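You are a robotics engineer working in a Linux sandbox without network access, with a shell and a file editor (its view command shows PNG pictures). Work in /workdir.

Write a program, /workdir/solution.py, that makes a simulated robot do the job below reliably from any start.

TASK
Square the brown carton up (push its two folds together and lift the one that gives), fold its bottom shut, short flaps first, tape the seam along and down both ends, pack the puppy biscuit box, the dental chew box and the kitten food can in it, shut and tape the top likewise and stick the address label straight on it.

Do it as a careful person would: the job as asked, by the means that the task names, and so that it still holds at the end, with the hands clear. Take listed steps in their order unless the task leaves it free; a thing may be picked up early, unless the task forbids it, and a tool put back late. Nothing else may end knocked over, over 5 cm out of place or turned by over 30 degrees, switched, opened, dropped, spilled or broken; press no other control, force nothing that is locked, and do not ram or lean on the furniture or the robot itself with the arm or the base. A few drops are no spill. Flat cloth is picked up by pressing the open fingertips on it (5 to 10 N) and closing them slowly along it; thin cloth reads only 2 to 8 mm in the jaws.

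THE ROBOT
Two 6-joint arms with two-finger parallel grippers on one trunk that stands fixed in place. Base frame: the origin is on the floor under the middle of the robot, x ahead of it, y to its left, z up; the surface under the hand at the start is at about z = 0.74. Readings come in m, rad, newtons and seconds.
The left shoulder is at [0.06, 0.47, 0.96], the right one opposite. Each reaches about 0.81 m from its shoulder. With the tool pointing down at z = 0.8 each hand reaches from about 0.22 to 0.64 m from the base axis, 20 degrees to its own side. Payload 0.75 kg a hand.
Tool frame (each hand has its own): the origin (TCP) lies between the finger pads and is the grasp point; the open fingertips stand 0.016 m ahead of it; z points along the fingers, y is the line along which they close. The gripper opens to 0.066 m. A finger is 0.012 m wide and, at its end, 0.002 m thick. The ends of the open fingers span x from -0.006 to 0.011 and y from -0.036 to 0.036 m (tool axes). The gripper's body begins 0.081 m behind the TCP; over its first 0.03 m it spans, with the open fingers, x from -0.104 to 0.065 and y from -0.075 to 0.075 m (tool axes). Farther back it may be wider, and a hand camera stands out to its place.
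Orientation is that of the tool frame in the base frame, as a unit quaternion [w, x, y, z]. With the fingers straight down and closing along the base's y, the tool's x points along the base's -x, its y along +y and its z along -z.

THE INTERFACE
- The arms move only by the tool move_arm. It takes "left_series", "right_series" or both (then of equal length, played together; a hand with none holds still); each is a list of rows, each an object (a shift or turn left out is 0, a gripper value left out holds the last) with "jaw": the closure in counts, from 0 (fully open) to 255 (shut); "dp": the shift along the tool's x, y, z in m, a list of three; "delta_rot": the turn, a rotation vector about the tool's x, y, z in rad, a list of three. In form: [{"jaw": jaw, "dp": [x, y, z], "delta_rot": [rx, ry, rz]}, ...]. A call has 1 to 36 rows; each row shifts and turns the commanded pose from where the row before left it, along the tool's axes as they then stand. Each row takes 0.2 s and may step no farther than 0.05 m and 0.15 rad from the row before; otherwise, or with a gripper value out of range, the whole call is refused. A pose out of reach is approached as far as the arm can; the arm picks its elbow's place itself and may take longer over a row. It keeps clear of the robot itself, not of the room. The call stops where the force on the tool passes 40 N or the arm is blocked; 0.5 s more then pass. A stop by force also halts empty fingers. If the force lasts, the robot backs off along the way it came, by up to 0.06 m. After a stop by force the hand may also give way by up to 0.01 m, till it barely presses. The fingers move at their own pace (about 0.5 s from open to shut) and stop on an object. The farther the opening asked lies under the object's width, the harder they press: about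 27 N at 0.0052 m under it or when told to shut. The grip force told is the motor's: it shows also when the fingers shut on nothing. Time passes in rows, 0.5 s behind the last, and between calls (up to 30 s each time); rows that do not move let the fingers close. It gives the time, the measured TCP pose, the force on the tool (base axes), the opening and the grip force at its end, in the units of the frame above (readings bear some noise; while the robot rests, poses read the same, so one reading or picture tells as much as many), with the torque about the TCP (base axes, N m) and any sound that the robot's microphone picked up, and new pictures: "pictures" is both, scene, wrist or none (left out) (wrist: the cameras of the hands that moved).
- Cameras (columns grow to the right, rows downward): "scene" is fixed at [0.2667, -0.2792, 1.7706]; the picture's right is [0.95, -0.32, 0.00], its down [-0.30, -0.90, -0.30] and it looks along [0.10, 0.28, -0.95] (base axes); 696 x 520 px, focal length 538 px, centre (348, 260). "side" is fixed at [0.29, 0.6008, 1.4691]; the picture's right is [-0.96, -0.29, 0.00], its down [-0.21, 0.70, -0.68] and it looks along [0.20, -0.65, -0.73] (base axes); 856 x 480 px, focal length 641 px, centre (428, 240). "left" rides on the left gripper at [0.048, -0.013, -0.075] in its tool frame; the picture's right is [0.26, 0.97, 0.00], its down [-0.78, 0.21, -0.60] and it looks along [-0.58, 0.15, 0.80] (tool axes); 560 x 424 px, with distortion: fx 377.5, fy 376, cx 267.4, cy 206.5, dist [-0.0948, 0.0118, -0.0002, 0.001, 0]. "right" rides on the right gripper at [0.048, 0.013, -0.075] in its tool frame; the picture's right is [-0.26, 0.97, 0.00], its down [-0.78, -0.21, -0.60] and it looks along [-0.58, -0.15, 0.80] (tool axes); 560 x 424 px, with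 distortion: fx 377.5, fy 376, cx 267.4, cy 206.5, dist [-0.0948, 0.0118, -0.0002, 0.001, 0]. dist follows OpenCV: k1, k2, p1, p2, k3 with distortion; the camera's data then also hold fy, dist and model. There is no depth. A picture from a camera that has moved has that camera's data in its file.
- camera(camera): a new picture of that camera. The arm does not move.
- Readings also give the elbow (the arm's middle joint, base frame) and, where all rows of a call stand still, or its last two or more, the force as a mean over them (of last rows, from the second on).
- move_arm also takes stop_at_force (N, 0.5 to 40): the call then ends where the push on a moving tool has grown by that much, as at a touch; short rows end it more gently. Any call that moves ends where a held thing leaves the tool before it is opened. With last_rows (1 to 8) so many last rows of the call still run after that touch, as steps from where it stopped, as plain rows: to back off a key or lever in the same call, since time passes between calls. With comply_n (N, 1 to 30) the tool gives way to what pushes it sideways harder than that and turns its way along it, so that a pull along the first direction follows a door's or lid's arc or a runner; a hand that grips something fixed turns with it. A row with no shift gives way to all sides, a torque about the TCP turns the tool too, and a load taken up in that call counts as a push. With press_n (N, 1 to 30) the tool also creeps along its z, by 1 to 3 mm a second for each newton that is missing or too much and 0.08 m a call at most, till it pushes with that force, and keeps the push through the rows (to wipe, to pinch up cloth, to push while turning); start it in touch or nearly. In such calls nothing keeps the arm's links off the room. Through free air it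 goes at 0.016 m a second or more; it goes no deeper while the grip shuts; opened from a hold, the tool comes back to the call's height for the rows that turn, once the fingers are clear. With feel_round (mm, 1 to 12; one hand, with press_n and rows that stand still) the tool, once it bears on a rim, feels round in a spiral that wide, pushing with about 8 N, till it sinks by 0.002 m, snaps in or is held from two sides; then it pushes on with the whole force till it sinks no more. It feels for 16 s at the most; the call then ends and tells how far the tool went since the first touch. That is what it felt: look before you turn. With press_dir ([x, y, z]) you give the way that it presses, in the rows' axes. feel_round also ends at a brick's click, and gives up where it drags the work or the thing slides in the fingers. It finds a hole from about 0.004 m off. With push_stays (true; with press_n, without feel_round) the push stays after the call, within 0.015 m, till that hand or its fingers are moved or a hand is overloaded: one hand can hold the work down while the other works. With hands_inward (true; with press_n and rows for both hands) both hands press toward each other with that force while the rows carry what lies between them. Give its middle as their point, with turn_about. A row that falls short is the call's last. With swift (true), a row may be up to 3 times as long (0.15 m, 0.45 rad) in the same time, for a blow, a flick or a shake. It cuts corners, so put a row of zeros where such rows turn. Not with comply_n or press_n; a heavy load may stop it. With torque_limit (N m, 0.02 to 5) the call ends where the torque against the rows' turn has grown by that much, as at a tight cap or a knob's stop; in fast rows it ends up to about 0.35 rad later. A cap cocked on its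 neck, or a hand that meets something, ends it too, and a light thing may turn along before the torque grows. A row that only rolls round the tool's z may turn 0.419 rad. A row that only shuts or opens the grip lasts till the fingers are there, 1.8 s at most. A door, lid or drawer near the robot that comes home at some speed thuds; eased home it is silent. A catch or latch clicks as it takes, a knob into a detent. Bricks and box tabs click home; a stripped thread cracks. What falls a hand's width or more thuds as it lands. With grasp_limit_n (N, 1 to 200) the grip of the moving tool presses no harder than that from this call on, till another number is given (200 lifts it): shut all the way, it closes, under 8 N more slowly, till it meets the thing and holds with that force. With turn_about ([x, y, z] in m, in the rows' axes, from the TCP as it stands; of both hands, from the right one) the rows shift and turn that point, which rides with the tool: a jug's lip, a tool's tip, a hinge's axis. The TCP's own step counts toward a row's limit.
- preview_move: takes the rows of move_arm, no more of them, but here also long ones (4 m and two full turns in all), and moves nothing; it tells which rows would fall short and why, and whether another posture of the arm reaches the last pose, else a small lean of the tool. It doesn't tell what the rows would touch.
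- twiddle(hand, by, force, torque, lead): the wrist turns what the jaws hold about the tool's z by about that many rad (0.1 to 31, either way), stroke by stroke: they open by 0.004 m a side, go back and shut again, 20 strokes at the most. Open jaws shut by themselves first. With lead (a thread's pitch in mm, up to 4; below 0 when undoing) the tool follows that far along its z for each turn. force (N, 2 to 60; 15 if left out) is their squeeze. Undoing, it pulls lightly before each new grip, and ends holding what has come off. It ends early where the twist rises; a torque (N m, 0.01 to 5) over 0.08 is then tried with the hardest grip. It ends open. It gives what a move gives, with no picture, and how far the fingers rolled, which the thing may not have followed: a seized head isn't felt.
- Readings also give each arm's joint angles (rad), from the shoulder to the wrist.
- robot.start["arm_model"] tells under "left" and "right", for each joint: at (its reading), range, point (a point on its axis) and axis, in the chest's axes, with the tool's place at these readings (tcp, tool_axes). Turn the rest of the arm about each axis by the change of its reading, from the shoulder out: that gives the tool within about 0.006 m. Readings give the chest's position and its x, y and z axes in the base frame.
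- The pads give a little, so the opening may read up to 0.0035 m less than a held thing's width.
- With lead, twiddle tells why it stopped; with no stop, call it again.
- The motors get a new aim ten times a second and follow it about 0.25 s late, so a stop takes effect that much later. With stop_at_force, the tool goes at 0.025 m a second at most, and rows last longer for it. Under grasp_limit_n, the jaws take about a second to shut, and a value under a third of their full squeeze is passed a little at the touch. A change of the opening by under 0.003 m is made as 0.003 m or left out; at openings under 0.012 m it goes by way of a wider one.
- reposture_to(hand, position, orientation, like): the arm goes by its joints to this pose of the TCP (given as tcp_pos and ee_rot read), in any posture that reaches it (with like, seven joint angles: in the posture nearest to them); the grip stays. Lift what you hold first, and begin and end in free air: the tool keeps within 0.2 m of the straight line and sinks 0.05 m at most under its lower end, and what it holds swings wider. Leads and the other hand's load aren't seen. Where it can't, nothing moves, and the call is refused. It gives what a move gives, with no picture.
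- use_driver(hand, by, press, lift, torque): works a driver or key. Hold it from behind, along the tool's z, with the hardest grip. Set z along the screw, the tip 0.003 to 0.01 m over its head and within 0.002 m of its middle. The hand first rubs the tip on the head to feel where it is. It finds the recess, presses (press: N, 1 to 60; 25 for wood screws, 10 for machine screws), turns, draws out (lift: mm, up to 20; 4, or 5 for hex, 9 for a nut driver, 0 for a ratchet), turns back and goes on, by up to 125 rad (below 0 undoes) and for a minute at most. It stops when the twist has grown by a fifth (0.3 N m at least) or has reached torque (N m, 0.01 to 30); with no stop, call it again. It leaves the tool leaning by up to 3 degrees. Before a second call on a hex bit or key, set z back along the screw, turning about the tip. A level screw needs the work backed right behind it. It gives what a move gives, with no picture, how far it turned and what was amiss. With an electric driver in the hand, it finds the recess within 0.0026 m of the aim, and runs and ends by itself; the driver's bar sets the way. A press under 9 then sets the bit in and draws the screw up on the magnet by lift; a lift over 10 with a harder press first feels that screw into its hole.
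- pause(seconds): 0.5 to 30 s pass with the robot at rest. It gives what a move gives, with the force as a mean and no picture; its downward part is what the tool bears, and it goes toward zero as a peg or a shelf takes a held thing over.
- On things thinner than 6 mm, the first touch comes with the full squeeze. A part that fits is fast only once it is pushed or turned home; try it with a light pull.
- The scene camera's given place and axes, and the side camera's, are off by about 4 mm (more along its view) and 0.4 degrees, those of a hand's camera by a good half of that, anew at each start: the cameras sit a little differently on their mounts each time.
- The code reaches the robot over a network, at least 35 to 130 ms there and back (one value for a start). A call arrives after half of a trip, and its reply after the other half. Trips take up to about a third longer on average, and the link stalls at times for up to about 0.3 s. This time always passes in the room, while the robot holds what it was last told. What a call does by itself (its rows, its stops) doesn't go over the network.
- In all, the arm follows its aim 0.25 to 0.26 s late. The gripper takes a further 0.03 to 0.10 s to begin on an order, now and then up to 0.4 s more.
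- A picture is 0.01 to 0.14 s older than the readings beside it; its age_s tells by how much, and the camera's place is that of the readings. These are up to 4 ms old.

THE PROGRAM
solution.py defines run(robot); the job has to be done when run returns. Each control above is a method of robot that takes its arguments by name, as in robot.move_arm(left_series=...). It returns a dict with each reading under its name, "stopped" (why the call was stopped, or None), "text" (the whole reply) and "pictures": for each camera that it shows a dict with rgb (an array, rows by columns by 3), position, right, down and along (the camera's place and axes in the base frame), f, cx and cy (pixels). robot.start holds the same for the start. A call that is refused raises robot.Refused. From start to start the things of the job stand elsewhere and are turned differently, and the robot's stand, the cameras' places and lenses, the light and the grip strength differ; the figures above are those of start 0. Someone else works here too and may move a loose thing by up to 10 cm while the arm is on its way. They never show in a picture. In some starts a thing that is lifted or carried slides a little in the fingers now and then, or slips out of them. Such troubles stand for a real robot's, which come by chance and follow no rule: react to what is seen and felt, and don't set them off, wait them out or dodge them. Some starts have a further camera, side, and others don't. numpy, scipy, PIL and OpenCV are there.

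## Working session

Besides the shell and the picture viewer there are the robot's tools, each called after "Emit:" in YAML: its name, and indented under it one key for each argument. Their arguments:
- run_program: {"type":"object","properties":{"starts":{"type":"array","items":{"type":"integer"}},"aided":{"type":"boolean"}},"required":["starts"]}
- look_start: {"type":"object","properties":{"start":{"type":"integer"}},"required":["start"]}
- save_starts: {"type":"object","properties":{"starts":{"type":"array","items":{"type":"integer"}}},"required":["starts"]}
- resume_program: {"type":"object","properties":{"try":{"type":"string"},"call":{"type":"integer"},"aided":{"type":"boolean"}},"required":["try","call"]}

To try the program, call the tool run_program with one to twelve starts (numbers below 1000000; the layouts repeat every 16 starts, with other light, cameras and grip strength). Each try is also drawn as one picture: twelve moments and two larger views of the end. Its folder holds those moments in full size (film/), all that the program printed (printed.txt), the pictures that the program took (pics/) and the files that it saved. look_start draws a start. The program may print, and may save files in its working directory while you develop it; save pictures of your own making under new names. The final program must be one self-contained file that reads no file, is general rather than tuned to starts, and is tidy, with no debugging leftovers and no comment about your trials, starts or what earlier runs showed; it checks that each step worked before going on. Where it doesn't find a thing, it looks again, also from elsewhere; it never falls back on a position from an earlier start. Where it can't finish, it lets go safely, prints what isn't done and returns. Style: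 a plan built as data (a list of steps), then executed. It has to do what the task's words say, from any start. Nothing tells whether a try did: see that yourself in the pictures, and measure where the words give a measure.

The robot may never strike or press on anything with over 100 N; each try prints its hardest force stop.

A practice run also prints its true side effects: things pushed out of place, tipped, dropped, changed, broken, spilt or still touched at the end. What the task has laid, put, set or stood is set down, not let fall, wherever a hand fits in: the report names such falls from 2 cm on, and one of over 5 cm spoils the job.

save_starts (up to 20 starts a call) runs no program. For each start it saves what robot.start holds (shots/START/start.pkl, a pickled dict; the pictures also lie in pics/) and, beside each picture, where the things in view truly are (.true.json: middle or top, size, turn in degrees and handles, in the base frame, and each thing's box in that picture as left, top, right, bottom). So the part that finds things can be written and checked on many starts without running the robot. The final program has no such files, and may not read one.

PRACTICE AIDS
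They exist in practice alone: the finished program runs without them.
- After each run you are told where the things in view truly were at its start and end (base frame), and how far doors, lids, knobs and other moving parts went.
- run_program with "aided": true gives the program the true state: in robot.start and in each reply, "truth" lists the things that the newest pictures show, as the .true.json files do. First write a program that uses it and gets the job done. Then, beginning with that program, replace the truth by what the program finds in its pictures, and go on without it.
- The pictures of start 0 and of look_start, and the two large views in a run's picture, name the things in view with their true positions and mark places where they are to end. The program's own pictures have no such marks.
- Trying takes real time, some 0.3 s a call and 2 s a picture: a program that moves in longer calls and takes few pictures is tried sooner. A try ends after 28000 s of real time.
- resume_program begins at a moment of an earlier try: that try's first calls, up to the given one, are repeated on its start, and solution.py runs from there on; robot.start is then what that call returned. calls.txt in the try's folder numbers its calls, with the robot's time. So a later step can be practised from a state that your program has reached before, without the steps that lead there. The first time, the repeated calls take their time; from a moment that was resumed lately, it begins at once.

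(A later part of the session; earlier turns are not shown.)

```bash
cd /workdir && cat src/f_scripts.py
```

```text
# ---------------------------------------------------------------- the scripts

LEFT, RIGHT, NO_PUSH = ("left",), ("right",), np.zeros(3)
GUN_HANGS, HANDLE_WIDTH = (49, 0.05, 0.016), 0.022
LABEL_BITE, LABEL_LANE = 0.011, 0.042


def holds(hand, width, name):
    """A check that the jaws have something of that width between them."""
    def check(robot):
        if not width - 0.007 < robot.arm[hand].width < width + 0.004:
            raise Failure(f"the {hand} hand has no proper hold of the {name}")
    return check


def arrived(hands, within, what):
    """A check that hands got to their goals."""
    def check(robot):
        if any(np.linalg.norm(robot.arm[hand].miss) > within for hand in hands):
            raise Failure(f"something is in the way of {what}")
    return check


@options(along=(0, 0.02, -0.02, 0.035, -0.035), left_tilt=(0, 15, 30, 42, -15), right_tilt=(0, 15, -15, 25), left_roll=(1, -1),
         right_roll=(1, -1), slide=(0, 0.03, 0.05, 0.07, 0.09, 0.12, 0.14))
def squaring(carton, bite, along, left_tilt, right_tilt, left_roll, right_roll, slide):
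    """Push the lying carton's folds together and lift the right one, while the left fingertips bar the other.

    A flat carton is taken by its fold's edge, at the height bite, and left half open. An open one is taken between
    the fingers and bent far past square, as it springs back; if it is nearly square, it needs no bar.
    """
    F, now = carton.frame, 180 - math.degrees(carton.state[3])
    ahead, fork, flat, barred = F[:3, 0], 0.04, now < 6, now < 80
    now = 2 if flat else now

    def slid(angle):
        return -barred * np.interp(angle, (max(now, 30), max(now + 8, 72)), (0, slide))

    def left(angle, out=0.0, up=0.0):
        z = rx(-rad(left_tilt)) @ slant(-Z, -X, np.interp(angle, (45, 90), (25, 44)))
        return F @ tip([LONG / 2 + 0.001 + slid(angle) + out, along, 0.003 + up],
                       aim(z, x=left_roll * np.cross(Z, z)))

    def right(angle, out=0.0, up=0.0):
        lean = np.interp(angle, (20, 60), (22, 45)) if flat else 22
        point = vec(slid(angle) - LONG / 2 - out, along, 2 * BOARD + up) + WIDE * slant(-X, Z, angle)
        if flat:
            point[2] -= 0.014 - bite + 0.0001 * abs(right_tilt)
        else:
            point += fork * math.sin(rad(lean)) * vec(math.tan(rad(min(90 - angle, lean))), 0, -1) - BOARD * X
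        R = rx(-rad(right_tilt)) @ aim(slant(-Z, X, lean), y=right_roll * X)
        return F @ tip(point + right_roll * fork / 2 * R[:, 1], R)

    def both(angle, out=0.0, up=0.0, **more):
        return dict(dict(left=left(angle, out, up)) if barred else {}, right=right(angle, out, up), **more)

    def squeezing(angle, force=None, **more):
        across = (force or np.interp(angle, (2, 8, 20, 40, 70), (20, 22, 12, 5, 3))) * ahead
        down = np.interp(angle, (30, 45, 80, 92), (0, 1.5, 2, 5))
        return both(angle, push=dict(left=-barred * across, right=across - down * Z),
                    speed=0.005 if angle < 35 else 0.008, **more)

    def caught(robot):
        if (robot.right.miss - robot.left.miss) @ ahead > 0.018:
            raise Failure("a fingertip slipped off the carton's fold")

    def opened(robot):
        if (robot.right.miss - robot.left.miss) @ ahead < -0.004:
            raise Failure("the carton tilts and does not open")

    loose = dict.fromkeys(HANDS, NO_PUSH)
    script = [both(now, 0.012, 0.08, travel=True, jaws=dict(left=OPEN, right=OPEN)),
              both(now, 0.009, 0.06, jaws=dict(left=SHUT, right=fork), dwell=2),
              both(now, 0.009, 0.02, speed=0.012, feel=HANDS)]
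    if barred:
        touching = dict(left=left(now, 0.009, -0.002), push=dict(left=-3 * Z), speed=0.005)
        if flat:
            touching.update(right=right(now, 0.011, 0.001 - bite), push=dict.fromkeys(HANDS, -3 * Z))
        script += [dict(touching, feel=HANDS), dict(dwell=1, feel=HANDS),
                   both(now, 0.009, push=loose, speed=0.004)]
    script += [both(now, 0.001, speed=0.004), squeezing(now, 8 if flat else None, dwell=1, check=caught)]
    if flat:
        letting_down = [both(2, push=dict(left=-5 * ahead, right=5 * ahead), speed=0.008),
                        both(2, 0.012, 0.002, push=loose, speed=0.005)]
        return script + [
            squeezing(2, check=caught), squeezing(8, check=caught), *map(squeezing, (14, 20)),
            squeezing(30, check=opened, otherwise=letting_down), dict(check=caught),
            *map(squeezing, (40, 50, 60, 72)), squeezing(85, dwell=8),
            dict(right=[shifted(right(angle), (slid(85) - slid(angle)) * ahead) for angle in (72, 60, 48, 36)],
                 push=loose, speed=0.005),
            dict(left=0.01 * ahead + 0.06 * Z, right=0.05 * Z - 0.03 * ahead, speed=0.012,
                 sweep=skin(carton.shape(np.where(np.arange(8) == 3, rad(160), carton.state)), 0.05) + slid(85) * ahead)]
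    return script + [
        *[squeezing(angle) for angle in (14, 20, 30, 40, 50, 60, 72, 82, 92) if angle > now],
        dict(right=right(97), push=dict(left=NO_PUSH, right=1.5 * ahead - 7 * Z), speed=0.008),
        dict(left=[left(92) @ pose(-0.04 * Z), left(92, up=0.1) @ pose(-0.14 * Z)]) if barred else {},
        dict(right=[right(angle) for angle in (105, 115, 124, 135)], push=dict(right=ahead - 6 * Z), speed=0.008,
             dwell=12),
        dict(right=[right(angle) for angle in (122, 110, 98, 88)], push=dict(right=NO_PUSH), speed=0.006),
        dict(right=right(84, 0.01, 0.06), speed=0.015)]


@options(left_along=(0, 0.04, -0.04, 0.08), right_along=(0, 0.04, -0.04), left_lean=(20, 30, 40), left_swivel=(0, 25, 50),
         left_drag_roll=(1, -1), right_drag_roll=(1, -1), apart=(0.2, 0.15))
def dragging(carton, goal, left_along, right_along, left_lean, left_swivel, left_drag_roll, right_drag_roll, apart):
    """Press the lying carton flat with both hands and slide it to a goal frame."""
    z = rz(rad(left_swivel)) @ slant(-Z, -X, left_lean)
    grips = dict(left=tip([0.09, left_along, 0.011], aim(z, x=left_drag_roll * np.cross(Z, z))),
                 right=tip([0.09 - apart, right_along, 0.014], aim(slant(-Z, X, 10), x=right_drag_roll * Y)))
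    own, height = apply(inv(carton.frame), skin(carton.parts, 0.05)), WIDE * math.sin(carton.state[3])

    def both(done, up=0.0, force=0.0, **more):
        T = shifted(between(carton.frame, goal, done), up * Z)
        return dict({hand: T @ grips[hand] for hand in HANDS}, push=dict.fromkeys(HANDS, -force * Z), speed=0.008, **more)

    return [both(0, height + 0.05, travel=True, jaws=dict.fromkeys(HANDS, SHUT)), both(0, height + 0.012, feel=HANDS),
            both(0, force=6, dwell=1, feel=HANDS),
            *[both(done, force=6, turn=0.04, sweep=apply(between(carton.frame, goal, done), own)) for done in (0.5, 1)],
            dict(feel=HANDS), dict(dwell=2), both(1, 0.012), both(1, height + 0.05)]


def tumbling(carton, start, half, angle, end, squeeze, roll, tilts, left_roll):
    """Squeeze the carton between the hands and turn it about the line between them, no higher than it needs.

    The open right hand drives, the shut left one is a pivot. start is the frame midway between them, with y to the
    left; end is the frame of the carton's middle when it is set down, with y to the left.
    """
    middle = apply(inv(start), carton.body(carton.state)[:3, 3])
    end = end @ pose(-ry(angle) @ middle - 0.002 * Z)
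    own, shares = apply(inv(start), skin(carton.parts, 0.05)), np.linspace(0, 1, round(abs(angle) / 0.26) + 1)
    depths = [-(own @ ry(angle * done)[2]).min() for done in shares]
    pivot = aim(slant(-Y, -Z, tilts[0]), x=-Z) @ rz(rad(left_roll))

    def midway(done, z=None):
        M = between(start, end, done)
        return M if z is None else shifted(M, (z - M[2, 3]) * Z)

    def hands(done, z=None, out=0.0):
        turned = rad(roll) + angle * done
        tilt = rad(np.interp(done, (0, 1), tilts[1:])) * math.cos(turned)
        return dict(left=midway(done, z) @ tip((half + out) * Y + 0.005 * pivot[:, 0], pivot),
                    right=midway(done, z) @ tip(-(half + out) * Y, ry(turned) @ aim(Y, x=-Z) @ ry(tilt)))

    def carrying(done, z=None):
        across = midway(done)[:3, 1]

        def held(robot):
            if (robot.right.miss - robot.left.miss) @ across > 0.016:
                raise Failure("the carton is not between the hands")

        return dict(hands(done, z), push=dict(left=-squeeze * across, right=squeeze * across), speed=0.012, turn=0.12,
                    sweep=apply(midway(done, z) @ pose(R=ry(angle * done)), own), check=held)

    return [dict(hands(0, start[2, 3] + 0.08, 0.04), travel=True, jaws=dict(left=SHUT, right=0.06)),
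            dict(hands(0, out=0.015), feel=HANDS),
            dict(hands(0), speed=0.005),
            dict(push=carrying(0)["push"], dwell=1, feel=HANDS),
            *[carrying(done, TABLE + 0.022 + max(depths[k:])) for k, done in enumerate(shares)],
            dict(carrying(1), speed=0.008, dwell=1),
            dict(hands(1, out=0.02), push=dict(left=NO_PUSH, right=NO_PUSH), speed=0.008, may_stop=True),
            dict(hands(1, end[2, 3] + 0.1, 0.04))]


@options(x=(0.40, 0.42, 0.38, 0.44, 0.36), y=(-0.16, -0.14, -0.18, -0.12, -0.2, -0.1, -0.23), yaw=(0, -10, 10),
         roll=(90, -90, 60, -60), above=(0.015, 0.025, 0.035, 0.045), left_tilt=(10, 20, 30), right_tilt=(0, 8, 15),
         left_roll=(0, 40, -40))
def standing_up(carton, x, y, yaw, roll, above, left_tilt, right_tilt, left_roll):
    """Stand the lying tube on its top flaps. The right fingers, one over the other, keep it from folding."""
    start = pose(carton.body(carton.state)[:3, 3] + above * Z, rz(carton.state[2] - math.pi / 2))
    end = shifted(spot(x, y, rad(yaw)), (FLAP + LONG_HINGE) * Z)
    return tumbling(carton, start, LONG / 2 + BOARD, math.pi / 2, end, 7, roll, (left_tilt, 0, right_tilt), left_roll)


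@options(x=(0.40, 0.42, 0.38, 0.44, 0.36), y=(-0.25, -0.22, -0.19, -0.16, -0.13), yaw=(0, -10, 10, -20, 20),
         way=((1, 14), (-1, -14), (1, -166), (-1, 166)), left_tilt=(10, 20, 30), first_tilt=(8, 15, 22),
         last_tilt=(15, 22, 8), left_roll=(0, 40, -40))
def turning_over(carton, x, y, yaw, way, left_tilt, first_tilt, last_tilt, left_roll):
    """Turn the carton end over end on to its taped bottom."""
    start = shifted(carton.frame, (carton.middle - 0.016) * Z)
    end = shifted(spot(x, y, rad(yaw)), (LONG_HINGE + BOARD / 2) * Z)
    return tumbling(carton, start, WIDE / 2 + BOARD, way[0] * math.pi, end, 10, way[1],
                    (left_tilt, first_tilt, last_tilt), left_roll)


@options(flap=(3, 1), roll=(1, -1), along=(0, -0.04, 0.04), lean=(0, -20, 20), bow=(0, -0.03, -0.06, 0.03))
def shifting(carton, goal, flap, roll, along, lean, bow):
    """Pinch an upright long flap and slide the carton to a goal frame."""
    K, side = carton.frame, 2 - flap
    point = vec(along, side * (WIDE + BOARD) / 2, carton.middle + LONG_HINGE)
    grip = pose(point + (FLAP - 0.022) * slant(Z, -side * Y, deg(carton.state[4 + flap])),
                aim(slant(-Z, X, lean), y=roll * Y))
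    own = apply(inv(K), skin(carton.parts, 0.05))
    frames = [shifted(between(K, goal, done), bow * math.sin(math.pi * done) * Y) for done in np.linspace(0, 1, 7)[1:]]
    return [dict(right=shifted(K @ grip, 0.06 * Z), travel=True, jaws=dict(right=0.045)),
            dict(right=K @ grip, speed=0.012, check=arrived(RIGHT, 0.012, "pinching the flap")),
            dict(jaws=dict(right=SHUT), dwell=3),
            *[dict(right=T @ grip, sweep=apply(T, own), speed=0.012, turn=0.07) for T in frames],
            dict(dwell=1),
            dict(jaws=dict(right=0.045), dwell=3, may_stop=True),
            dict(right=shifted(goal @ grip, 0.06 * Z))]


@options(left_short_roll=(1, -1), right_short_roll=(1, -1), short_lean=(0, 8, -8))
def folding_short_flaps(carton, left_short_roll, right_short_roll, short_lean):
    """Bend both short flaps in at once, far enough for them to stay nearly flat."""
    K, rolls = carton.frame, dict(left=left_short_roll, right=right_short_roll)
    peak = 136 if carton.stance == "on flaps" else 126

    def both(angle, force=0.0, out=0.0):
        leg = dict(push={}, speed=0.007)
        for hand, flap in (("left", 2), ("right", 0)):
            inward, at = SIDE[hand] * X, max(angle, deg(carton.state[4 + flap]))
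            hinge, face = (carton.middle + SHORT_HINGE) * Z - inward * (LONG + BOARD) / 2, slant(-inward, Z, at)
            lean = np.interp(at, (0, 90, 125, 136), (50, 36, 29, 23)) + short_lean
            leg[hand] = K @ tip(hinge + 0.066 * slant(Z, inward, at) + (BOARD + out) * face,
                                aim(slant(-Z, inward, lean), x=rolls[hand] * inward))
            leg["push"][hand] = -force * K[:3, :3] @ face
        return leg

    return [dict(both(-20, out=0.04), travel=True, jaws=dict(left=SHUT, right=SHUT)),
            dict(both(-20, out=0.012), speed=0.012, feel=HANDS),
            *[both(angle, np.interp(angle, (0, 8, 30), (0, 2.5, 6))) for angle in (0, 8, 16, 30, 45, 60, 75, 90, 105, 118)],
            dict(both(peak, 6), dwell=25),
            both(110, 2.5), both(90), both(70),
            dict(both(60, out=0.04), speed=0.02)]


@options(left_swivel=(0, -15, 15, -30, 30), right_swivel=(0, 15, -15, 30, -30), press_end=(1, -1),
         press_way=((1, -24, -0.058), (-1, 4, -0.005), (1, -16, -0.052), (-1, 14, -0.003), (1, -4, -0.042)),
         press_swivel=(0, 10, -10))
def folding_long_flaps(carton, left_swivel, right_swivel, press_end, press_way, press_swivel):
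    """Bend the long flaps down in turn, by their edges, so that the carton does not slide. The short flaps, which
    would jam the first one, are held flat meanwhile."""
    K, swivels = carton.frame, dict(left=left_swivel, right=right_swivel)

    def edge(hand, angle, force=0.0, up=0.0, **more):
        """The flank of the fingers lies on the flap's edge."""
        inward, at = -SIDE[hand] * Y, max(angle, deg(carton.state[6 - SIDE[hand]]))
        pitch = np.interp(at, (38, 55, 86), (4, 20, 44))
        R = rz(rad(swivels[hand])) @ aim(slant(inward, -Z, pitch), x=-Z)
        point = (carton.middle + LONG_HINGE + up) * Z - inward * (WIDE + BOARD) / 2
        point += FLAP * slant(Z, inward, at) + BOARD / 2 * math.sin(rad(at)) * Z
        return {hand: K @ pose(point - R @ vec(0.012, 0, TIP - 0.016), R), "speed": 0.006,
                "push": {hand: force * K[:3, :3] @ slant(-Z, inward, max(18 - pitch, 0))}, **more}

    def landing(hand):
        return [edge(hand, -20, up=0.012, speed=0.012, feel=(hand,)), edge(hand, -20, 5, feel=(hand,)), edge(hand, 12, 8)]

    def finishing(hand):
        return [*[edge(hand, angle, 5.5) for angle in (46, 55, 65, 76)],
                edge(hand, 86, 5.5, dwell=22, check=arrived((hand,), 0.016, "a long flap")),
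                edge(hand, 72, 2), edge(hand, 58), edge(hand, 46),
                {hand: K[:3, :3] @ vec(0, 0.05 * SIDE[hand], 0.06), "speed": 0.015}]
< truncated lines 256-262 >
...pper - 0.035 * press_end * np.sign(R[0, 1]) * R[:, 1], R),
                    push=dict(right=-force * Z), shun=[carton.flap(3), carton.flap(1), carton.flap(1, 33)], **more)

    return [dict(edge("left", -20, up=0.04), right=press(0.14)["right"], travel=True, jaws=dict(left=SHUT, right=OPEN)),
            press(0.055, feel=RIGHT), press(0.03, speed=0.008),
            press(-0.005, 5, speed=0.005, dwell=1, check=arrived(RIGHT, 0.012, "pressing the short flaps")),
            *landing("left"), edge("left", 24, 8), edge("left", 36, 7, dwell=1),
            press(0.01, speed=0.008), press(0.14), *finishing("left"),
            edge("right", -20, up=0.04, travel=True, jaws=dict(right=SHUT)), *landing("right"),
            edge("right", 24, 8), edge("right", 36, 7), *finishing("right")]


@options(hold_roll=(1, -1), hold_pitch=(45, 55, 62, 38), hold_swivel=(0, -15, 15))
def holding_shut(carton, hold_roll, hold_pitch, hold_swivel):
    """Press both long flaps shut with the open left hand, at the near end of the seam."""
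    def left(z, force=0.0, **more):
        R = rz(rad(hold_swivel)) @ aim(slant(X, -Z, hold_pitch), x=hold_roll * Z)
        return dict(dict(left=carton.frame @ tip([-0.09, 0, carton.top + 0.002 + z], R), push=dict(left=-force * Z),
                         speed=0.005), **more)

    return [left(0.1, travel=True, jaws=dict(left=OPEN)), left(0.07, speed=0.012, feel=LEFT),
            left(0.045), left(0.033, 4), left(0.018, 8), left(0, 10),
            left(0, 18, dwell=1, bear=LEFT, check=arrived(LEFT, 0.015, "holding the flaps shut"))]


def gun_grip(lean=40, along=0.056, height=0.02, swivel=0, across=0.0):
    """The tool's pose in the gun's frame."""
    return pose([along, across, height], rz(rad(swivel)) @ aim(slant(-Z, X, lean), x=X))


@options(swivel=(0, 5, -5, 10, -10, 15, -15))
def taking_the_gun(gun, swivel):
    T = gun.frame @ gun_grip(swivel=swivel)
    held = holds("right", HANDLE_WIDTH, gun.name)
    return [dict(right=shifted(T, 0.13 * Z), travel=True, jaws=dict(right=OPEN)),
            dict(right=shifted(T, 0.04 * Z), jaws=dict(right=0.046), speed=0.015, feel=RIGHT),
            dict(right=T, speed=0.01, check=arrived(RIGHT, 0.012, "the gun's handle")),
            dict(jaws=dict(right=SHUT), dwell=5, check=held),
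            dict(right=shifted(T, 0.01 * Z), load=dict(right=Load(gun, gun_grip(), 0.45)), speed=0.005),
            dict(right=shifted(T, 0.04 * Z), load=dict(right=Load(gun, gun_grip())), speed=0.005, dwell=3),
            dict(right=shifted(T, 0.1 * Z), load=dict(right=Load(gun, gun_grip(*GUN_HANGS))), speed=0.012, check=held)]


@options(swivel=(0, 5, -5, 10, -10, 15, -15))
def laying_the_gun_down(gun, place, along, swivel):
    T = place @ gun_grip(along=along, swivel=swivel)
    return [dict(right=shifted(T, 0.11 * Z), travel=True),
            dict(right=shifted(T, 0.05 * Z), speed=0.012),
            dict(right=shifted(T, 0.012 * Z), load=dict(right=Load(gun, gun_grip(), 0.45)), speed=0.005),
            dict(right=T, load=dict(right=Load()), speed=0.005, dwell=1),
            dict(jaws=dict(right=0.046), dwell=3, may_stop=True),
            dict(right=shifted(T, 0.06 * Z)), dict(right=shifted(T, 0.13 * Z), jaws=dict(right=OPEN), dwell=2)]


def gun_at(carton, grip, x, z, lead, normal=90, force=0.0, out=0.0, twist=0, **more):
    """A leg in which the gun's roller touches the point x, z of the carton's top from the direction normal.

    The handle is ahead of the roller by the lead angle.
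    """
    K, face, R = carton.frame, slant(X, Z, normal), rz(rad(twist)) @ ry(-rad(lead)) @ np.column_stack([-Z, X, -Y])
    centre = vec(x, 0, carton.top - 0.001 + z) + (ROLLER_RADIUS + out) * face
    return dict(dict(right=K @ pose(centre - R @ ROLLER, R) @ grip, push=dict(right=-force * K[:3, :3] @ face),
                     speed=0.005, turn=0.05), **more)


@options(x=(0.11, 0.14, 0.08, 0.05, 0.02), z=(0.08, 0.065), lead=(5, 15, -5))
def showing_the_gun(carton, gun, x, z, lead):
    return [gun_at(carton, gun_grip(*GUN_HANGS), x, z, lead, travel=True,
                   check=holds("right", HANDLE_WIDTH, gun.name))]


@options(last_lead=(76, 72, 69, 66, 62, 56), aside_swivel=(-55, -35, -75), aside_roll=(-1, 1), rise=(0.03, 0.06, 0.09),
         change=(-0.015, 0.0, 0.015, 0.03))
def taping(carton, gun, grip, last_lead, aside_swivel, aside_roll, rise, change):
    """Roll the gun up the far wall, along the seam and down the near wall, and draw it off till the tape parts.

    It steps over the corners, where it would jump if it pressed. The left hand holds the flaps, and moves aside when
    the roller has come to the point change.
    """
    K, end, roller = carton.frame, LONG / 2 + BOARD, functools.partial(gun_at, carton, grip)
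    held, leads = holds("right", HANDLE_WIDTH, gun.name), np.linspace(min(last_lead + 7, 78), last_lead, 3)

    def aside(up, out=0.0):
        R = aim(rz(rad(aside_swivel)) @ X - Z, x=aside_roll * Z)
        return K @ tip([-0.03 - out, 0.066 + out, carton.top + 0.005 + up], R)

    def far_wall(twist, force):
        return [roller(end, -TAPE_TAIL, -8, 0, out=0.012, twist=twist, speed=0.01, feel=RIGHT),
                *[roller(end, z, -8, 0, force, twist=twist) for z in (-TAPE_TAIL, -0.028, -0.01)]]

    def near_wall(z, force):
        return [roller(-end, z, leads[0], 180, out=0.012, feel=RIGHT, dwell=6),
                roller(-end, z, leads[0], 180, force, listen=True, dwell=1)]

    def unrolls(robot):
        return "rip" in robot.heard

    def sticks(robot):
        if not unrolls(robot):
            raise Failure("the tape does not stick to the carton")

    return [roller(end, 0.02, 0, 0, out=0.04, travel=True, load=dict(right=Load(gun, grip, touch=ROLLER)), check=held),
            dict(listen=True), *far_wall(0, 5.5),
            dict(unless=(unrolls, far_wall(-4, 6.5), far_wall(4, 6.5), far_wall(0, 9)), check=sticks),
            roller(end, -0.008, -8, 0, out=0.008), roller(end, 0, 4, 45, out=0.012),
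            roller(end - 0.016, 0, 16, out=0.01, feel=RIGHT),
            roller(end - 0.016, 0, 18, 90, 8, dwell=2),
            *[roller(x, 0, 22, 90, 8, feel=RIGHT, check=held) for x in np.linspace(0.085, change, 4)],
            dict(left=K[:3, :3] @ vec(-0.02, 0, 0.025), push=dict(left=NO_PUSH), speed=0.008),
            dict(left=aside(0.07, 0.04), travel=True, jaws=dict(left=SHUT)),
            dict(left=aside(0.025)),
            dict(left=aside(0), push=dict(left=-8 * Z), speed=0.008),
            dict(bear=LEFT), dict(push=dict(left=-18 * Z)),
            roller(-0.055, 0, 24, 90, 8, feel=RIGHT), roller(-0.095, 0, 30, 90, 8, feel=RIGHT, check=held),
            roller(-end + 0.012, 0, 33, 90, 7), roller(-end - 0.006, 0, 36, 90, 4),
            roller(-end, 0, 48, 160, 1, out=0.012), *near_wall(-0.014, 7.5),
            dict(unless=(lambda robot: unrolls(robot) and robot.right.miss[2] < 0.01,
                         near_wall(-0.02, 9), near_wall(-0.025, 10.5))),
            roller(-end, -0.028, leads[1], 180, 8), roller(-end, -0.042, leads[2], 180, 8),
            roller(-end, -0.042, last_lead, 180, out=0.012),
            roller(-end, rise / 2 - 0.055, 30, 180, out=0.05, turn=0.08),
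            roller(-end, rise - 0.055, 20, 180, out=0.11, dwell=2),
            dict(left=0.06 * Z, right=0.06 * Z, push=dict(left=NO_PUSH), speed=0.012)]


def good_grip(good, turn, pitch, along=0.0):
    """The tool's pose in the frame of a box or can that it holds across its width."""
    return pose([along, 0, good.size[2] - 0.007], rz(rad(turn)) @ aim(slant(-Z, X, pitch), y=Y))


def taking(good, hand, grip, away):
    """Take a box or can, draw it away (x, y) from what overhangs it and lift it."""
    start, held = good.frame @ grip, holds(hand, good.size[1], good.name)
    return [{hand: shifted(start, 0.085 * Z), "travel": True, "jaws": {hand: OPEN}},
            {hand: shifted(start, 0.035 * Z), "speed": 0.012, "feel": (hand,),
             "check": arrived((hand,), 0.012, f"the {good.name}")},
            {hand: start, "speed": 0.008, "check": arrived((hand,), 0.012, f"the {good.name}")},
            {"jaws": {hand: SHUT}, "dwell": 6, "check": held},
            {hand: [shifted(start, vec(*away, z)) for z in (0.015, 0.04, 0.065)], "load": {hand: Load(good, grip)},
             "speed": 0.015, "check": held}]


def setting_down(good, hand, way):
    """Lower a box or can through some tool poses, let it go at the last and rise to the height of the first."""
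    held, free = holds(hand, good.size[1], good.name), arrived((hand,), 0.014, f"the {good.name}")
    return [{hand: way[0], "travel": True, "feel": (hand,), "check": held},
            *[{hand: T, "speed": 0.012, "check": lambda robot: (held(robot), free(robot))} for T in way[1:]],
            {"jaws": {hand: min(OPEN, good.size[1] + 0.012)}, "load": {hand: Load()}, "dwell": 3, "may_stop": True},
            {hand: (way[0][2, 3] - way[-1][2, 3] + 0.02) * Z, "speed": 0.018}]


def standing_on_table(good, hand, grip, goal):
    return setting_down(good, hand, [shifted(goal @ grip, z * Z) for z in (0.05, 0.0)])


TURNS = (0, 180, 90, -90, 45, -45, 135, -135)
AWAYS = ((0, 0), (-0.025, 0), (0, -0.025), (-0.02, -0.02), (0.025, 0), (0, 0.025))


@options(heading=tuple(range(180, 540, 30)), far=(0.04, 0.06, 0.08), roll=(0, 90, 180, -90), lean=(0, 15, 30))
def nudging(good, hand, heading, far, roll, lean):
    """Press on a box or can and slide it out to where there is room round it."""
    way = rz(rad(heading))[:, 0]
    R, top = aim(slant(-Z, -way, lean), x=way) @ rz(rad(roll)), good.frame[:3, 3] + good.size[2] * Z

    def at(done, up, force=0.0, **more):
        return {hand: tip(top + done * far * way + up * Z, R), "push": {hand: -force * Z}, "speed": 0.008, **more}

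    moved = [apply(shifted(good.frame, done * far * way), skin(good.own, 0.02)) for done in (0.5, 1)]
    room = apply(shifted(good.frame, far * way), skin([drum(0, 0, 0.05, (0.05, 0.09))], 0.02))
    return [at(0, 0.07, travel=True, jaws={hand: OPEN}), at(0, 0.05, jaws={hand: 0.02}, dwell=2),
            at(0, 0.015, feel=(hand,)), at(0, 0, 4, dwell=1), at(0.5, 0, 4, sweep=moved[0]), at(1, 0, 4, sweep=moved[1]),
            at(1, 0.012), at(1, 0.07, sweep=room)]


@options(turn=TURNS, pitch=(0, 15, -15, 28, -28), along=(0, 0.02, -0.02), away=AWAYS,
         x=(0.34, 0.36, 0.32, 0.38, 0.3, 0.41), y=(-0.04, -0.06, -0.02, -0.08, 0.0), yaw=tuple(range(0, 360, 30)))
def passing_over(good, turn, pitch, along, away, x, y, yaw):
    """Set a box or can down with the left hand where the right one can take it."""
    goal, grip = spot(x, y, rad(yaw)), good_grip(good, turn, pitch, along if good.period else 0)
    room = [drum(0, 0, 0.085, (0.11, 0.13))] + good.own
    return [*taking(good, "left", grip, away), *standing_on_table(good, "left", grip, goal),
            dict(sweep=apply(goal, skin(room, 0.04)))]


@options(turn=TURNS, end=(0, 180), pitch=(0, 10, -10, 20, -20), along=(0, 0.015, -0.015), away=AWAYS,
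         slot=tuple(itertools.product((0, 0.036, -0.043, 0.06, -0.06), (0.05, -0.05))))
def packing(good, carton, turn, end, pitch, along, away, slot):
    """Set a box or can down in a slot. The hand only just fits between the long flaps, so it leans over and goes in
    by a zigzag: first the fingers, then the lower end of its body, then the upper end."""
    (x, y), grip = slot, good_grip(good, turn, pitch, along if good.period else 0)
    side, lean = math.copysign(1, y), rad(24)
    T = pose([x, 0, 2 * BOARD + 0.003 + good.size[1] / 2 * math.sin(lean)], rx(side * lean) @ rz(rad(end - turn))) @ grip
    _, tip_y, tip_z = apply(T, TIP * Z)
    way = [carton.frame @ shifted(T, [0, side * out - tip_y, z - tip_z]) for out, z in (
        (0.025, 0.24), (0.03, 0.195), (0.048, 0.175), (0.048, 0.125), (0.034, 0.105), (0.034, 0.065), (0.04, tip_z))]
    ends = [part for k in (0, 2) for part in carton.parts[3 * k:3 * k + 2]]
    return [*taking(good, "right", grip, away), *[dict(leg, shun=ends) for leg in setting_down(good, "right", way)]]


@options(roll=(1, -1), pitch=(30, 25, 36))
def labelling(label, carton, roll, pitch):
    """Peel the label off its feeder by the end that stands over, and lay it beside the seam, far end first."""
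    R, back, K = aim(slant(X, -Z, pitch), y=roll * Z), -label.frame[:3, 0], carton.frame
    grip = tip([LABEL_BITE - LABEL_LENGTH / 2, 0, FEEDER_HEIGHT], R)
    hanging = Thing(label.name, [block((-0.045, 0.04), (-0.04, 0.04), (0, FEEDER_HEIGHT))], 0, mass=0)

    def left(x, z):
        return K @ tip([x + LABEL_BITE - LABEL_LENGTH / 2, LABEL_LANE, carton.top + z], R)

    return [dict(left=shifted(label.frame @ grip, 0.05 * back + 0.06 * Z), travel=True, jaws=dict(left=OPEN)),
            dict(left=shifted(label.frame @ grip, 0.03 * back), jaws=dict(left=0.03), speed=0.015, feel=LEFT),
            dict(left=label.frame @ grip, speed=0.008),
            dict(jaws=dict(left=SHUT), dwell=5),
            *[dict(left=away * back + up * Z, speed=0.005) for away, up in ((0.015, 0.03), (0.02, 0.03), (0.06, 0.08))],
            dict(left=left(0.007, 0.12), travel=True, load=dict(left=Load(hanging, grip)), feel=LEFT),
            dict(left=left(0.007, 0.09), load=dict(left=Load()), speed=0.01, feel=LEFT),
            dict(left=[left(0.007, 0.06), left(0.002, 0.04), left(0, 0.025), left(0, 0.014)], speed=0.005)]


@options(right_roll=(1, -1), right_lean=(15, 25, 35, 5), left_roll=(1, -1), left_lean=(35, 45, 25))
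def smoothing(carton, right_roll, right_lean, left_roll, left_lean):
    """Pin the laid label, let it go and stroke it down from the middle to each end while the other hand holds."""
    axes = dict(left=aim(slant(-Z, X, left_lean), y=left_roll * Y), right=aim(slant(-Z, -X, right_lean), y=right_roll * Y))
    K = carton.frame

    def at(hand, x, z, force=0.0, **more):
        return {hand: K @ tip([x, LABEL_LANE, carton.top + z], axes[hand]), "push": {hand: -force * Z}, "speed": 0.008,
                **more}

    def strokes(hand):
        middle, end = SIDE[hand] * 0.004, -SIDE[hand] * 0.05
        return [leg for opening in (0.018, 0.052) for leg in (
            at(hand, middle, 0.015, jaws={hand: opening}, dwell=1), at(hand, middle, 0.001, 4), at(hand, end, 0.001, 4),
            at(hand, end, 0.015))]

    return [at("right", 0.047, 0.07, travel=True, jaws=dict(right=0.03)),
            at("right", 0.047, 0.02, feel=RIGHT), at("right", 0.047, 0.001, 12, feel=RIGHT),
            dict(jaws=dict(left=0.008), dwell=3, may_stop=True),
            dict(left=K[:3, :3] @ vec(-0.035, 0, 0.01), speed=0.004, may_stop=True),
            dict(left=K[:3, :3] @ vec(-0.04, 0, 0.06)),
            at("left", -0.01, 0.06, travel=True), at("left", 0, 0.02, feel=LEFT), *strokes("left"),
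            at("left", -0.047, 0.001, 12, feel=LEFT), at("right", 0.047, 0.015), *strokes("right"),
            dict(left=0.07 * Z, right=0.07 * Z, push=dict(left=NO_PUSH), speed=0.012)]
```

```bash
cd /workdir && cat src/g_steps.py
```

```text
# ---------------------------------------------------------------- the steps

SHORT, LONG_ONES = (4, 6), (5, 7)
UPRIGHT = tuple((k, ()) for k in range(3, 8))
GENTLE_GRIP = 12
END_VIEWS = ((0.29, 0.13, 0.17), (0.25, 0.17, 0.2), (0.22, 0.2, 0.17), (0.22, 0.1, 0.26), (0.15, 0.25, 0.25))
LYING = dict(x=(0.44, 0.46, 0.42, 0.40), y=(-0.11, -0.09, -0.13, -0.07, -0.15, -0.04, -0.01), yaw=(90, 85, 95))
ACROSS = dict(x=(0.40, 0.42, 0.38, 0.44, 0.36), y=(-0.15, -0.13, -0.17, -0.11, -0.19, -0.09), yaw=(-90, -80, -100, -70))
ASLANT = dict(x=(0.40, 0.42, 0.38, 0.44, 0.36), y=(-0.14, -0.12, -0.16, -0.1, -0.18, -0.2), yaw=(-25, -32, -18, -40))


def bring(job, places, *writers):
    """Slide the carton to one of some places, unless the scripts can be done well enough where it is."""
    carton = job.carton
    mover, bearable = (dragging, 12) if carton.stance == "lying" else (shifting, 1.5)
    choices = {name: values for writer in writers for name, values in getattr(writer, "func", writer).options.items()}

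    def scripts(there, writers, **values):
        return [leg for writer in writers
                for leg in writer(there, **{name: values[name] for name in getattr(writer, "func", writer).options})]

    def write(x, y, yaw, **values):
        there = carton.at(x, y, rad(yaw))
        return scripts(carton, [functools.partial(mover, goal=there.frame)], **values) + scripts(there, writers, **values)

    best = None
    for _ in range(3):
        here = math.inf
        if min(places["yaw"]) - 10 < deg(carton.state[2]) < max(places["yaw"]) + 10:
            here = job.weigh(functools.partial(scripts, carton, writers), choices, (carton,))[0]
        if here < bearable:
            return
        if best is None:
            best, values = job.weigh(write, {**places, **choices, **mover.options}, (carton,))
        if here < 1.3 * best + bearable:
            return
        goal = spot(values["x"], values["y"], rad(values["yaw"]))
        job.do(mover, carton, goal=goal)
        carton.move_to(goal)
        job.look(carton)


def square_up(job):
    carton, bite = job.carton, next(job.bites)
    if carton.state[3] > rad(130):
        bring(job, LYING, functools.partial(squaring, bite=bite))
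    write = job.approach(carton, HANDS, lambda: job.choose(squaring, carton, bite=bite))
    flat, barred = carton.state[3] > rad(174), carton.state[3] > rad(100)
    carton.expect(loose=[(3, (75, 90, 105, 120, 135, 150, 165, 178))])
    job.perform(write()[1:])
    carton.state[:2] -= barred * write.keywords["slide"] * carton.frame[:2, 0]
    carton.state[3] = rad(125 if flat else 90)
    job.look(carton)


def is_square(job):
    return abs(deg(job.carton.state[3]) - 90) < 7


def tumble(job, writer, stance, turn, **angles):
    """Turn the carton on to another side and see how it has come to stand."""
    carton = job.carton
    write = job.choose(writer, carton)
    try:
        job.perform(write())
    finally:
        carton.doubt()
        carton.stance = stance
        carton.move_to(spot(write.keywords["x"], write.keywords["y"], rad(write.keywords["yaw"] + turn)))
        carton.expect(**angles)
    job.look(carton)


def stand_up(job):
    tumble(job, standing_up, "on flaps", -90, skew=180 - deg(job.carton.state[3]), loose=UPRIGHT)


def turn_over(job):
    tumble(job, turning_over, "on bottom", 0, flaps=(0, 0, 0, 0), loose=UPRIGHT[1:])


def stands(stance):
    return lambda job: job.carton.stance == stance


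def fold_short_flaps(job):
    carton = job.carton
    job.things = [thing for thing in job.things if thing not in job.goods or not carton.surrounds(thing.frame[:3, 3])]
    bring(job, ACROSS, folding_short_flaps)
    job.do(folding_short_flaps, carton)
    carton.expect(flaps=(78, 0, 78, 0), skew=90, loose=[(3, ()), (5, ()), (7, ()), *[(k, (0, 30, 55)) for k in SHORT]])
    job.look(carton)


def short_flaps_lie(job):
    return all(job.carton.state[k] > rad(62) for k in SHORT)


def measure_grip(job):
    """How the gun, which slips round and along as it is lifted, sits in the right hand: see gun_grip."""
    tool, own, views = job.robot.right.pose, job.gun.own, []
    held, middle = Thing(job.gun.name, own, 0), apply(tool @ inv(gun_grip(*GUN_HANGS)), [0.15, 0, 0.029])
    held.shape, held.spread = lambda state: placed(tool @ inv(gun_grip(*state)), own), vec(3, 0.006, 0.003, 1, 0.002)
    for bearing in (180, 140):
        eyes = [middle + far * rz(job.carton.state[2] + rad(bearing + aside)) @ slant(X, Z, up)
                for far in (0.3, 0.26, 0.36) for aside in (0, -12, 12, -24) for up in (20, 32, 8)]
        job.travel(dict(left=job.viewpoint("left", eyes, middle)), dict(left=OPEN))
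        views.append(job.eyes.shoot("left"))
    job.views, others = views, [Solid(job.parts())]
    guesses = [vec(lean, along, 0.017, 0, 0) for lean in range(34, 70, 4) for along in np.arange(-0.01, 0.07, 0.01)]
    guesses.sort(key=silhouetting(held, views, guesses[0]), reverse=True)
    state, _, quality = max((refine(held, guess, views, others) for guess in guesses[:5]), key=lambda found: found[1])
    if quality < 0.3:
        raise Failure("the tape gun does not hang in the hand as it should")
    return state


def fold_long_flaps(job):
    carton = job.carton
    bring(job, ASLANT, folding_long_flaps, holding_shut, functools.partial(taping, gun=job.gun, grip=gun_grip(*GUN_HANGS)))
    job.do(folding_long_flaps, carton)
    carton.expect(flaps=(87, 50, 87, 50), skew=90, loose=[(k, (10, 30)) for k in LONG_ONES])
    job.look(carton)


def long_flaps_lean(job):
    return all(job.carton.state[k] > rad(42) for k in LONG_ONES)


def put_the_gun_back(job):
    gun = job.gun
    job.do(laying_the_gun_down, gun, place=job.gun_place, along=min(job.robot.right.load.grip[0, 3], 0.056))
    gun.move_to(job.gun_place)
    if not job.find(gun, RIGHT):
        job.look(gun, RIGHT)


def tape(job):
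    carton, gun, left_at = job.carton, job.gun, job.gun.frame
    write = job.approach(gun, RIGHT, lambda: job.choose(taking_the_gun, gun))
    job.gun_place = gun.frame @ inv(left_at) @ job.gun_place
    job.perform(write()[1:])
    job.do(showing_the_gun, carton, gun)
    job.robot.right.load = Load(gun, grip := gun_grip(*measure_grip(job)))
    job.do(holding_shut, carton)
    carton.expect(flaps=(90, 90, 90, 90), skew=90)
    job.find(carton, job.eyes.fixed)
    job.do(taping, carton, gun, grip=grip)
    put_the_gun_back(job)
    K = carton.frame
    job.travel({hand: job.viewpoint(hand, [apply(K, [-side * x, side * y, carton.top + z]) for x, y, z in END_VIEWS],
                                    apply(K, [-side * LONG / 2, 0, carton.top - 0.02])) for hand, side in SIDE.items()},
               dict.fromkeys(HANDS, OPEN))
    if not job.find(carton, [*HANDS, *job.eyes.fixed]):
        job.look(carton)


def is_taped(job):
    """Whether the pictures show the tape, which is yellower than the card, all along the seam and on both ends."""
    carton, end = job.carton, LONG / 2 + BOARD
    places = [(x, carton.top, Z) for x in np.linspace(-0.1, 0.1, 5)]
    places += [(side * end, carton.top - 0.025, side * X) for side in (-1, 1)]
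    for x, z, face in places:
        line, found = apply(carton.frame, [(x, y, z) for y in (-0.06, 0.06, -0.005, 0.005)]), []
        for view in job.views:
            px = view.project(line)[None]
            if sample(view.clear, px).all() and unit(view.T[:3, 3] - line[2]) @ carton.frame[:3, :3] @ face > 0.25:
                _, green, blue = np.log(sample(cv2.blur(view.rgb, (5, 5)), px)[0] + 8.0).T
                found.append(min((green - blue)[2:]) - min((green - blue)[:2]))
        if found and max(found) < 0.15:
            return False
    return True


def pack(job, k):
    good, carton = job.goods[k], job.carton
    turns = dict(turn=TURNS[:2] if good.period else TURNS)

    def plan(writer, *things, **how):
        return job.choose(writer, good, *things, **how)

    def handle(hand, writer, *things, **how):
        """Where the hand has no room to take it, it is first slid out."""
        if job.weigh(functools.partial(writer, good, *things), {**writer.options, **how["choices"]}, (good, *things))[0] > 8:
            write = job.approach(good, (hand,), lambda: plan(nudging, hand=hand))
            job.perform(write()[1:])
            good.state[:2] += write.keywords["far"] * rz(rad(write.keywords["heading"]))[:2, 0]
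            job.look(good, (hand,), far=0.3)
        write = job.approach(good, (hand,), lambda: plan(writer, *things, **how))
        job.perform(write()[1:])
        return write.keywords

    job.robot.grip_limit = GENTLE_GRIP
    job.look(good, LEFT, far=0.3)
    if is_packed(job, k):
        return
    if solve("right", good.frame @ good_grip(good, 0, 0) @ pose(-0.06 * Z))[0][2] < 0.7:
        place = handle("left", passing_over, choices=turns)
        good.move_to(spot(place["x"], place["y"], rad(place["yaw"])))
        job.watch(good.frame[:3, 3] + 0.15 * Y, LEFT)
    choices = dict(turns, slot=(good.slot,))
    if any(other is not good and is_packed(job, n) and np.linalg.norm(apply(carton.frame, [*other.slot, 0])[:2]
           - other.state[:2]) > 0.025 for n, other in enumerate(job.goods)):
        choices = turns
    slot = handle("right", packing, carton, room=0.02, choices=choices)["slot"]
    job.robot.grip_limit = FULL_GRIP
    good.lift = 2 * BOARD
    good.move_to(carton.frame @ pose([*slot, 0]))
    job.look(good, RIGHT, far=0.33, steep=80)
    job.look(carton)


def is_packed(job, k):
    return job.carton.surrounds(job.goods[k].frame[:3, 3])


def take_label(job):
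    carton, label = job.carton, job.label
    job.robot.left.load = Load()
    job.look(label, LEFT, far=0.25, steep=65)
    write = job.approach(label, LEFT, lambda: job.choose(labelling, label, carton))
    job.laying = write()[-3:]
    job.perform(write()[1:-2])


def label_is_off(job):
    """Whether the hand has gone off with the label, and the feeder shows none."""
    points = skin(job.label.parts[:1], 0.01)[None]
    views = [job.eyes.shoot(camera) for camera in job.eyes.fixed]
    return bool(job.robot.left.load.thing) and showing(views, "white", points)[0] < 0.2


def stick_label(job):
    carton = job.carton
    job.stuck = None
    if job.robot.left.opening == SHUT:
        job.perform(job.laying)
    job.do(smoothing, carton)
    job.look(carton)
    stuck = Thing(job.label.name, job.label.own[:1], math.pi)
    stuck.state, stuck.lift = vec(0, 0, 0), carton.top - FEEDER_HEIGHT
    stuck.move_to(carton.frame @ pose(LABEL_LANE * Y))
    job.look(stuck, far=0.3, steep=70)
    job.stuck = inv(carton.frame) @ stuck.frame


def label_is_straight(job):
    return job.stuck is not None and abs(job.stuck[1, 0]) < 0.1 and abs(job.stuck[1, 3]) < WIDE / 2 - 0.025


Step = namedtuple("Step", "what act done tries")
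SHUTTING = [Step("fold the short flaps of the {}", fold_short_flaps, short_flaps_lie, 3),
            Step("fold the long flaps of the {}", fold_long_flaps, long_flaps_lean, 3),
            Step("tape the {}", tape, is_taped, 3)]
PLAN = [Step("find the things", Job.survey, lambda job: all(thing.parts for thing in job.things), 1),
        Step("square the carton up", square_up, is_square, 8),
        Step("stand the carton up", stand_up, stands("on flaps"), 2),
        *[step._replace(what=step.what.format("bottom")) for step in SHUTTING],
        Step("turn the carton over", turn_over, stands("on bottom"), 2),
        *[Step(f"pack the {name}", functools.partial(pack, k=k), functools.partial(is_packed, k=k), 4)
          for k, name in enumerate(("puppy biscuit box", "dental chew box", "kitten food can"))],
        *[step._replace(what=step.what.format("top")) for step in SHUTTING],
        Step("take the address label", take_label, label_is_off, 3),
        Step("stick the label on", stick_label, label_is_straight, 3)]


def recover(job):
    """Get clear, put back what the hands carry and see where the carton is."""
    job.back_off()
    for hand, arm in job.robot.arm.items():
        thing = arm.load.thing
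        if thing is job.gun:
            put_the_gun_back(job)
        elif thing in job.goods:
            job.perform(standing_on_table(thing, hand, arm.load.grip, thing.frame))
    job.robot.grip_limit = FULL_GRIP
    job.look(job.carton)


def carry_out(job, step):
    """Do a step until it shows as done. Returns whether it does."""
    for _ in range(step.tries):
        try:
            step.act(job)
        except Failure as failure:
            print(f"Trouble, trying to {step.what}: {failure}.")
            try:
                recover(job)
            except Failure as failure:
                print(f"Could not recover: {failure}.")
                return False
        if step.done(job):
            return True
    return False


def run(robot):
    job = Job(robot)
    for k, step in enumerate(PLAN):
        if not carry_out(job, step):
            print("Not done: " + "; ".join(rest.what for rest in PLAN[k:]) + ".")
            return
    print("The carton is packed, taped and labelled.")
```

```bash
cd /workdir && cat build.py; cat /tmp/d.sh; cat log.sh; sed -n 250,264p src/f_scripts.py
```

```text
#!/usr/bin/env python3
"""build.py [final] [last=k] [from=run:step] [keep] [extra.py]"""
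import sys,glob,pickle,zlib,base64
A=sys.argv[1:]; s=''.join(open(f).read() for f in sorted(glob.glob('/workdir/src/*.py')))
if 'final' not in A:
    s+=open('/workdir/dev/hooks.py').read()
    for a in A:
        if a.startswith('last='): s+=f'LAST = {a[5:]}\n'
        if a in ('keep','split','snap'): s+=a.upper()+' = True\n'
        if a.startswith('from='):
            r,k=a[5:].split(':'); S=pickle.load(open(f'/workdir/runs/{r}/state.pkl','rb'))[k if k[0]=='c' else int(k)]; k=100 if k[0]=='c' else k
            s+=f'FIRST, STATE0 = {k}, {base64.b64encode(zlib.compress(pickle.dumps(S)))!r}\n'; print('resume',r,'call',S['n'])
        if a.startswith('at='): s+=f'FIRST = {a[3:]}\n'
        if a.startswith('split='): s+=f'SPLITS = ({a[6:]},)\n'
        if a.endswith('.py'): s+=open(a).read()
compile(s,'solution.py','exec'); open('/workdir/solution.py','w').write(s)
#!/bin/bash
# d.sh "layouts a" "layouts b" [-v]
cd /workdir; (python3 dev/dry.py $1 $3 > /tmp/a.txt 2>&1 &  python3 dev/dry.py $2 $3 > /tmp/b.txt 2>&1; wait); cat /tmp/a.txt /tmp/b.txt | grep -v '^ *$' | sed -E 's/scripts=[0-9]\.[0-9](\([0-9]+s\))?\[[^]]*\]//g; s/the carton up +t=[0-9]+//' | cut -c1-${W:-250}
#!/bin/bash
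d=${1:+runs/$1}; d=${d:-$(./last.sh)}
sed -E 's/ wall=(89|90)| (bb|fb|lb|rb)=90| t90//g' $d/log.txt | grep -v 'MOVED.*76[36]\]$' | cut -c1-${W:-130}

    def finishing(hand):
        return [*[edge(hand, angle, 5.5) for angle in (46, 55, 65, 76)],
                edge(hand, 86, 5.5, dwell=22, check=arrived((hand,), 0.016, "a long flap")),
                edge(hand, 72, 2), edge(hand, 58), edge(hand, 46),
                {hand: K[:3, :3] @ vec(0, 0.05 * SIDE[hand], 0.06), "speed": 0.015}]

    def press(z, force=0.0, **more):
        """One open fingertip is on one short flap, and the flank of the other finger on the other one's edge."""
        roll, lean, lane = press_way
        R = rz(rad(press_swivel)) @ rx(rad(lean)) @ aim(slant(-Z, press_end * X, 20), x=roll * Y)
        upper = vec(press_end * 0.048, lane, carton.middle + SHORT_HINGE + z)
        return dict(right=K @ tip(upper - 0.035 * press_end * np.sign(R[0, 1]) * R[:, 1], R),
                    push=dict(right=-force * Z), shun=[carton.flap(3), carton.flap(1), carton.flap(1, 33)], **more)
```

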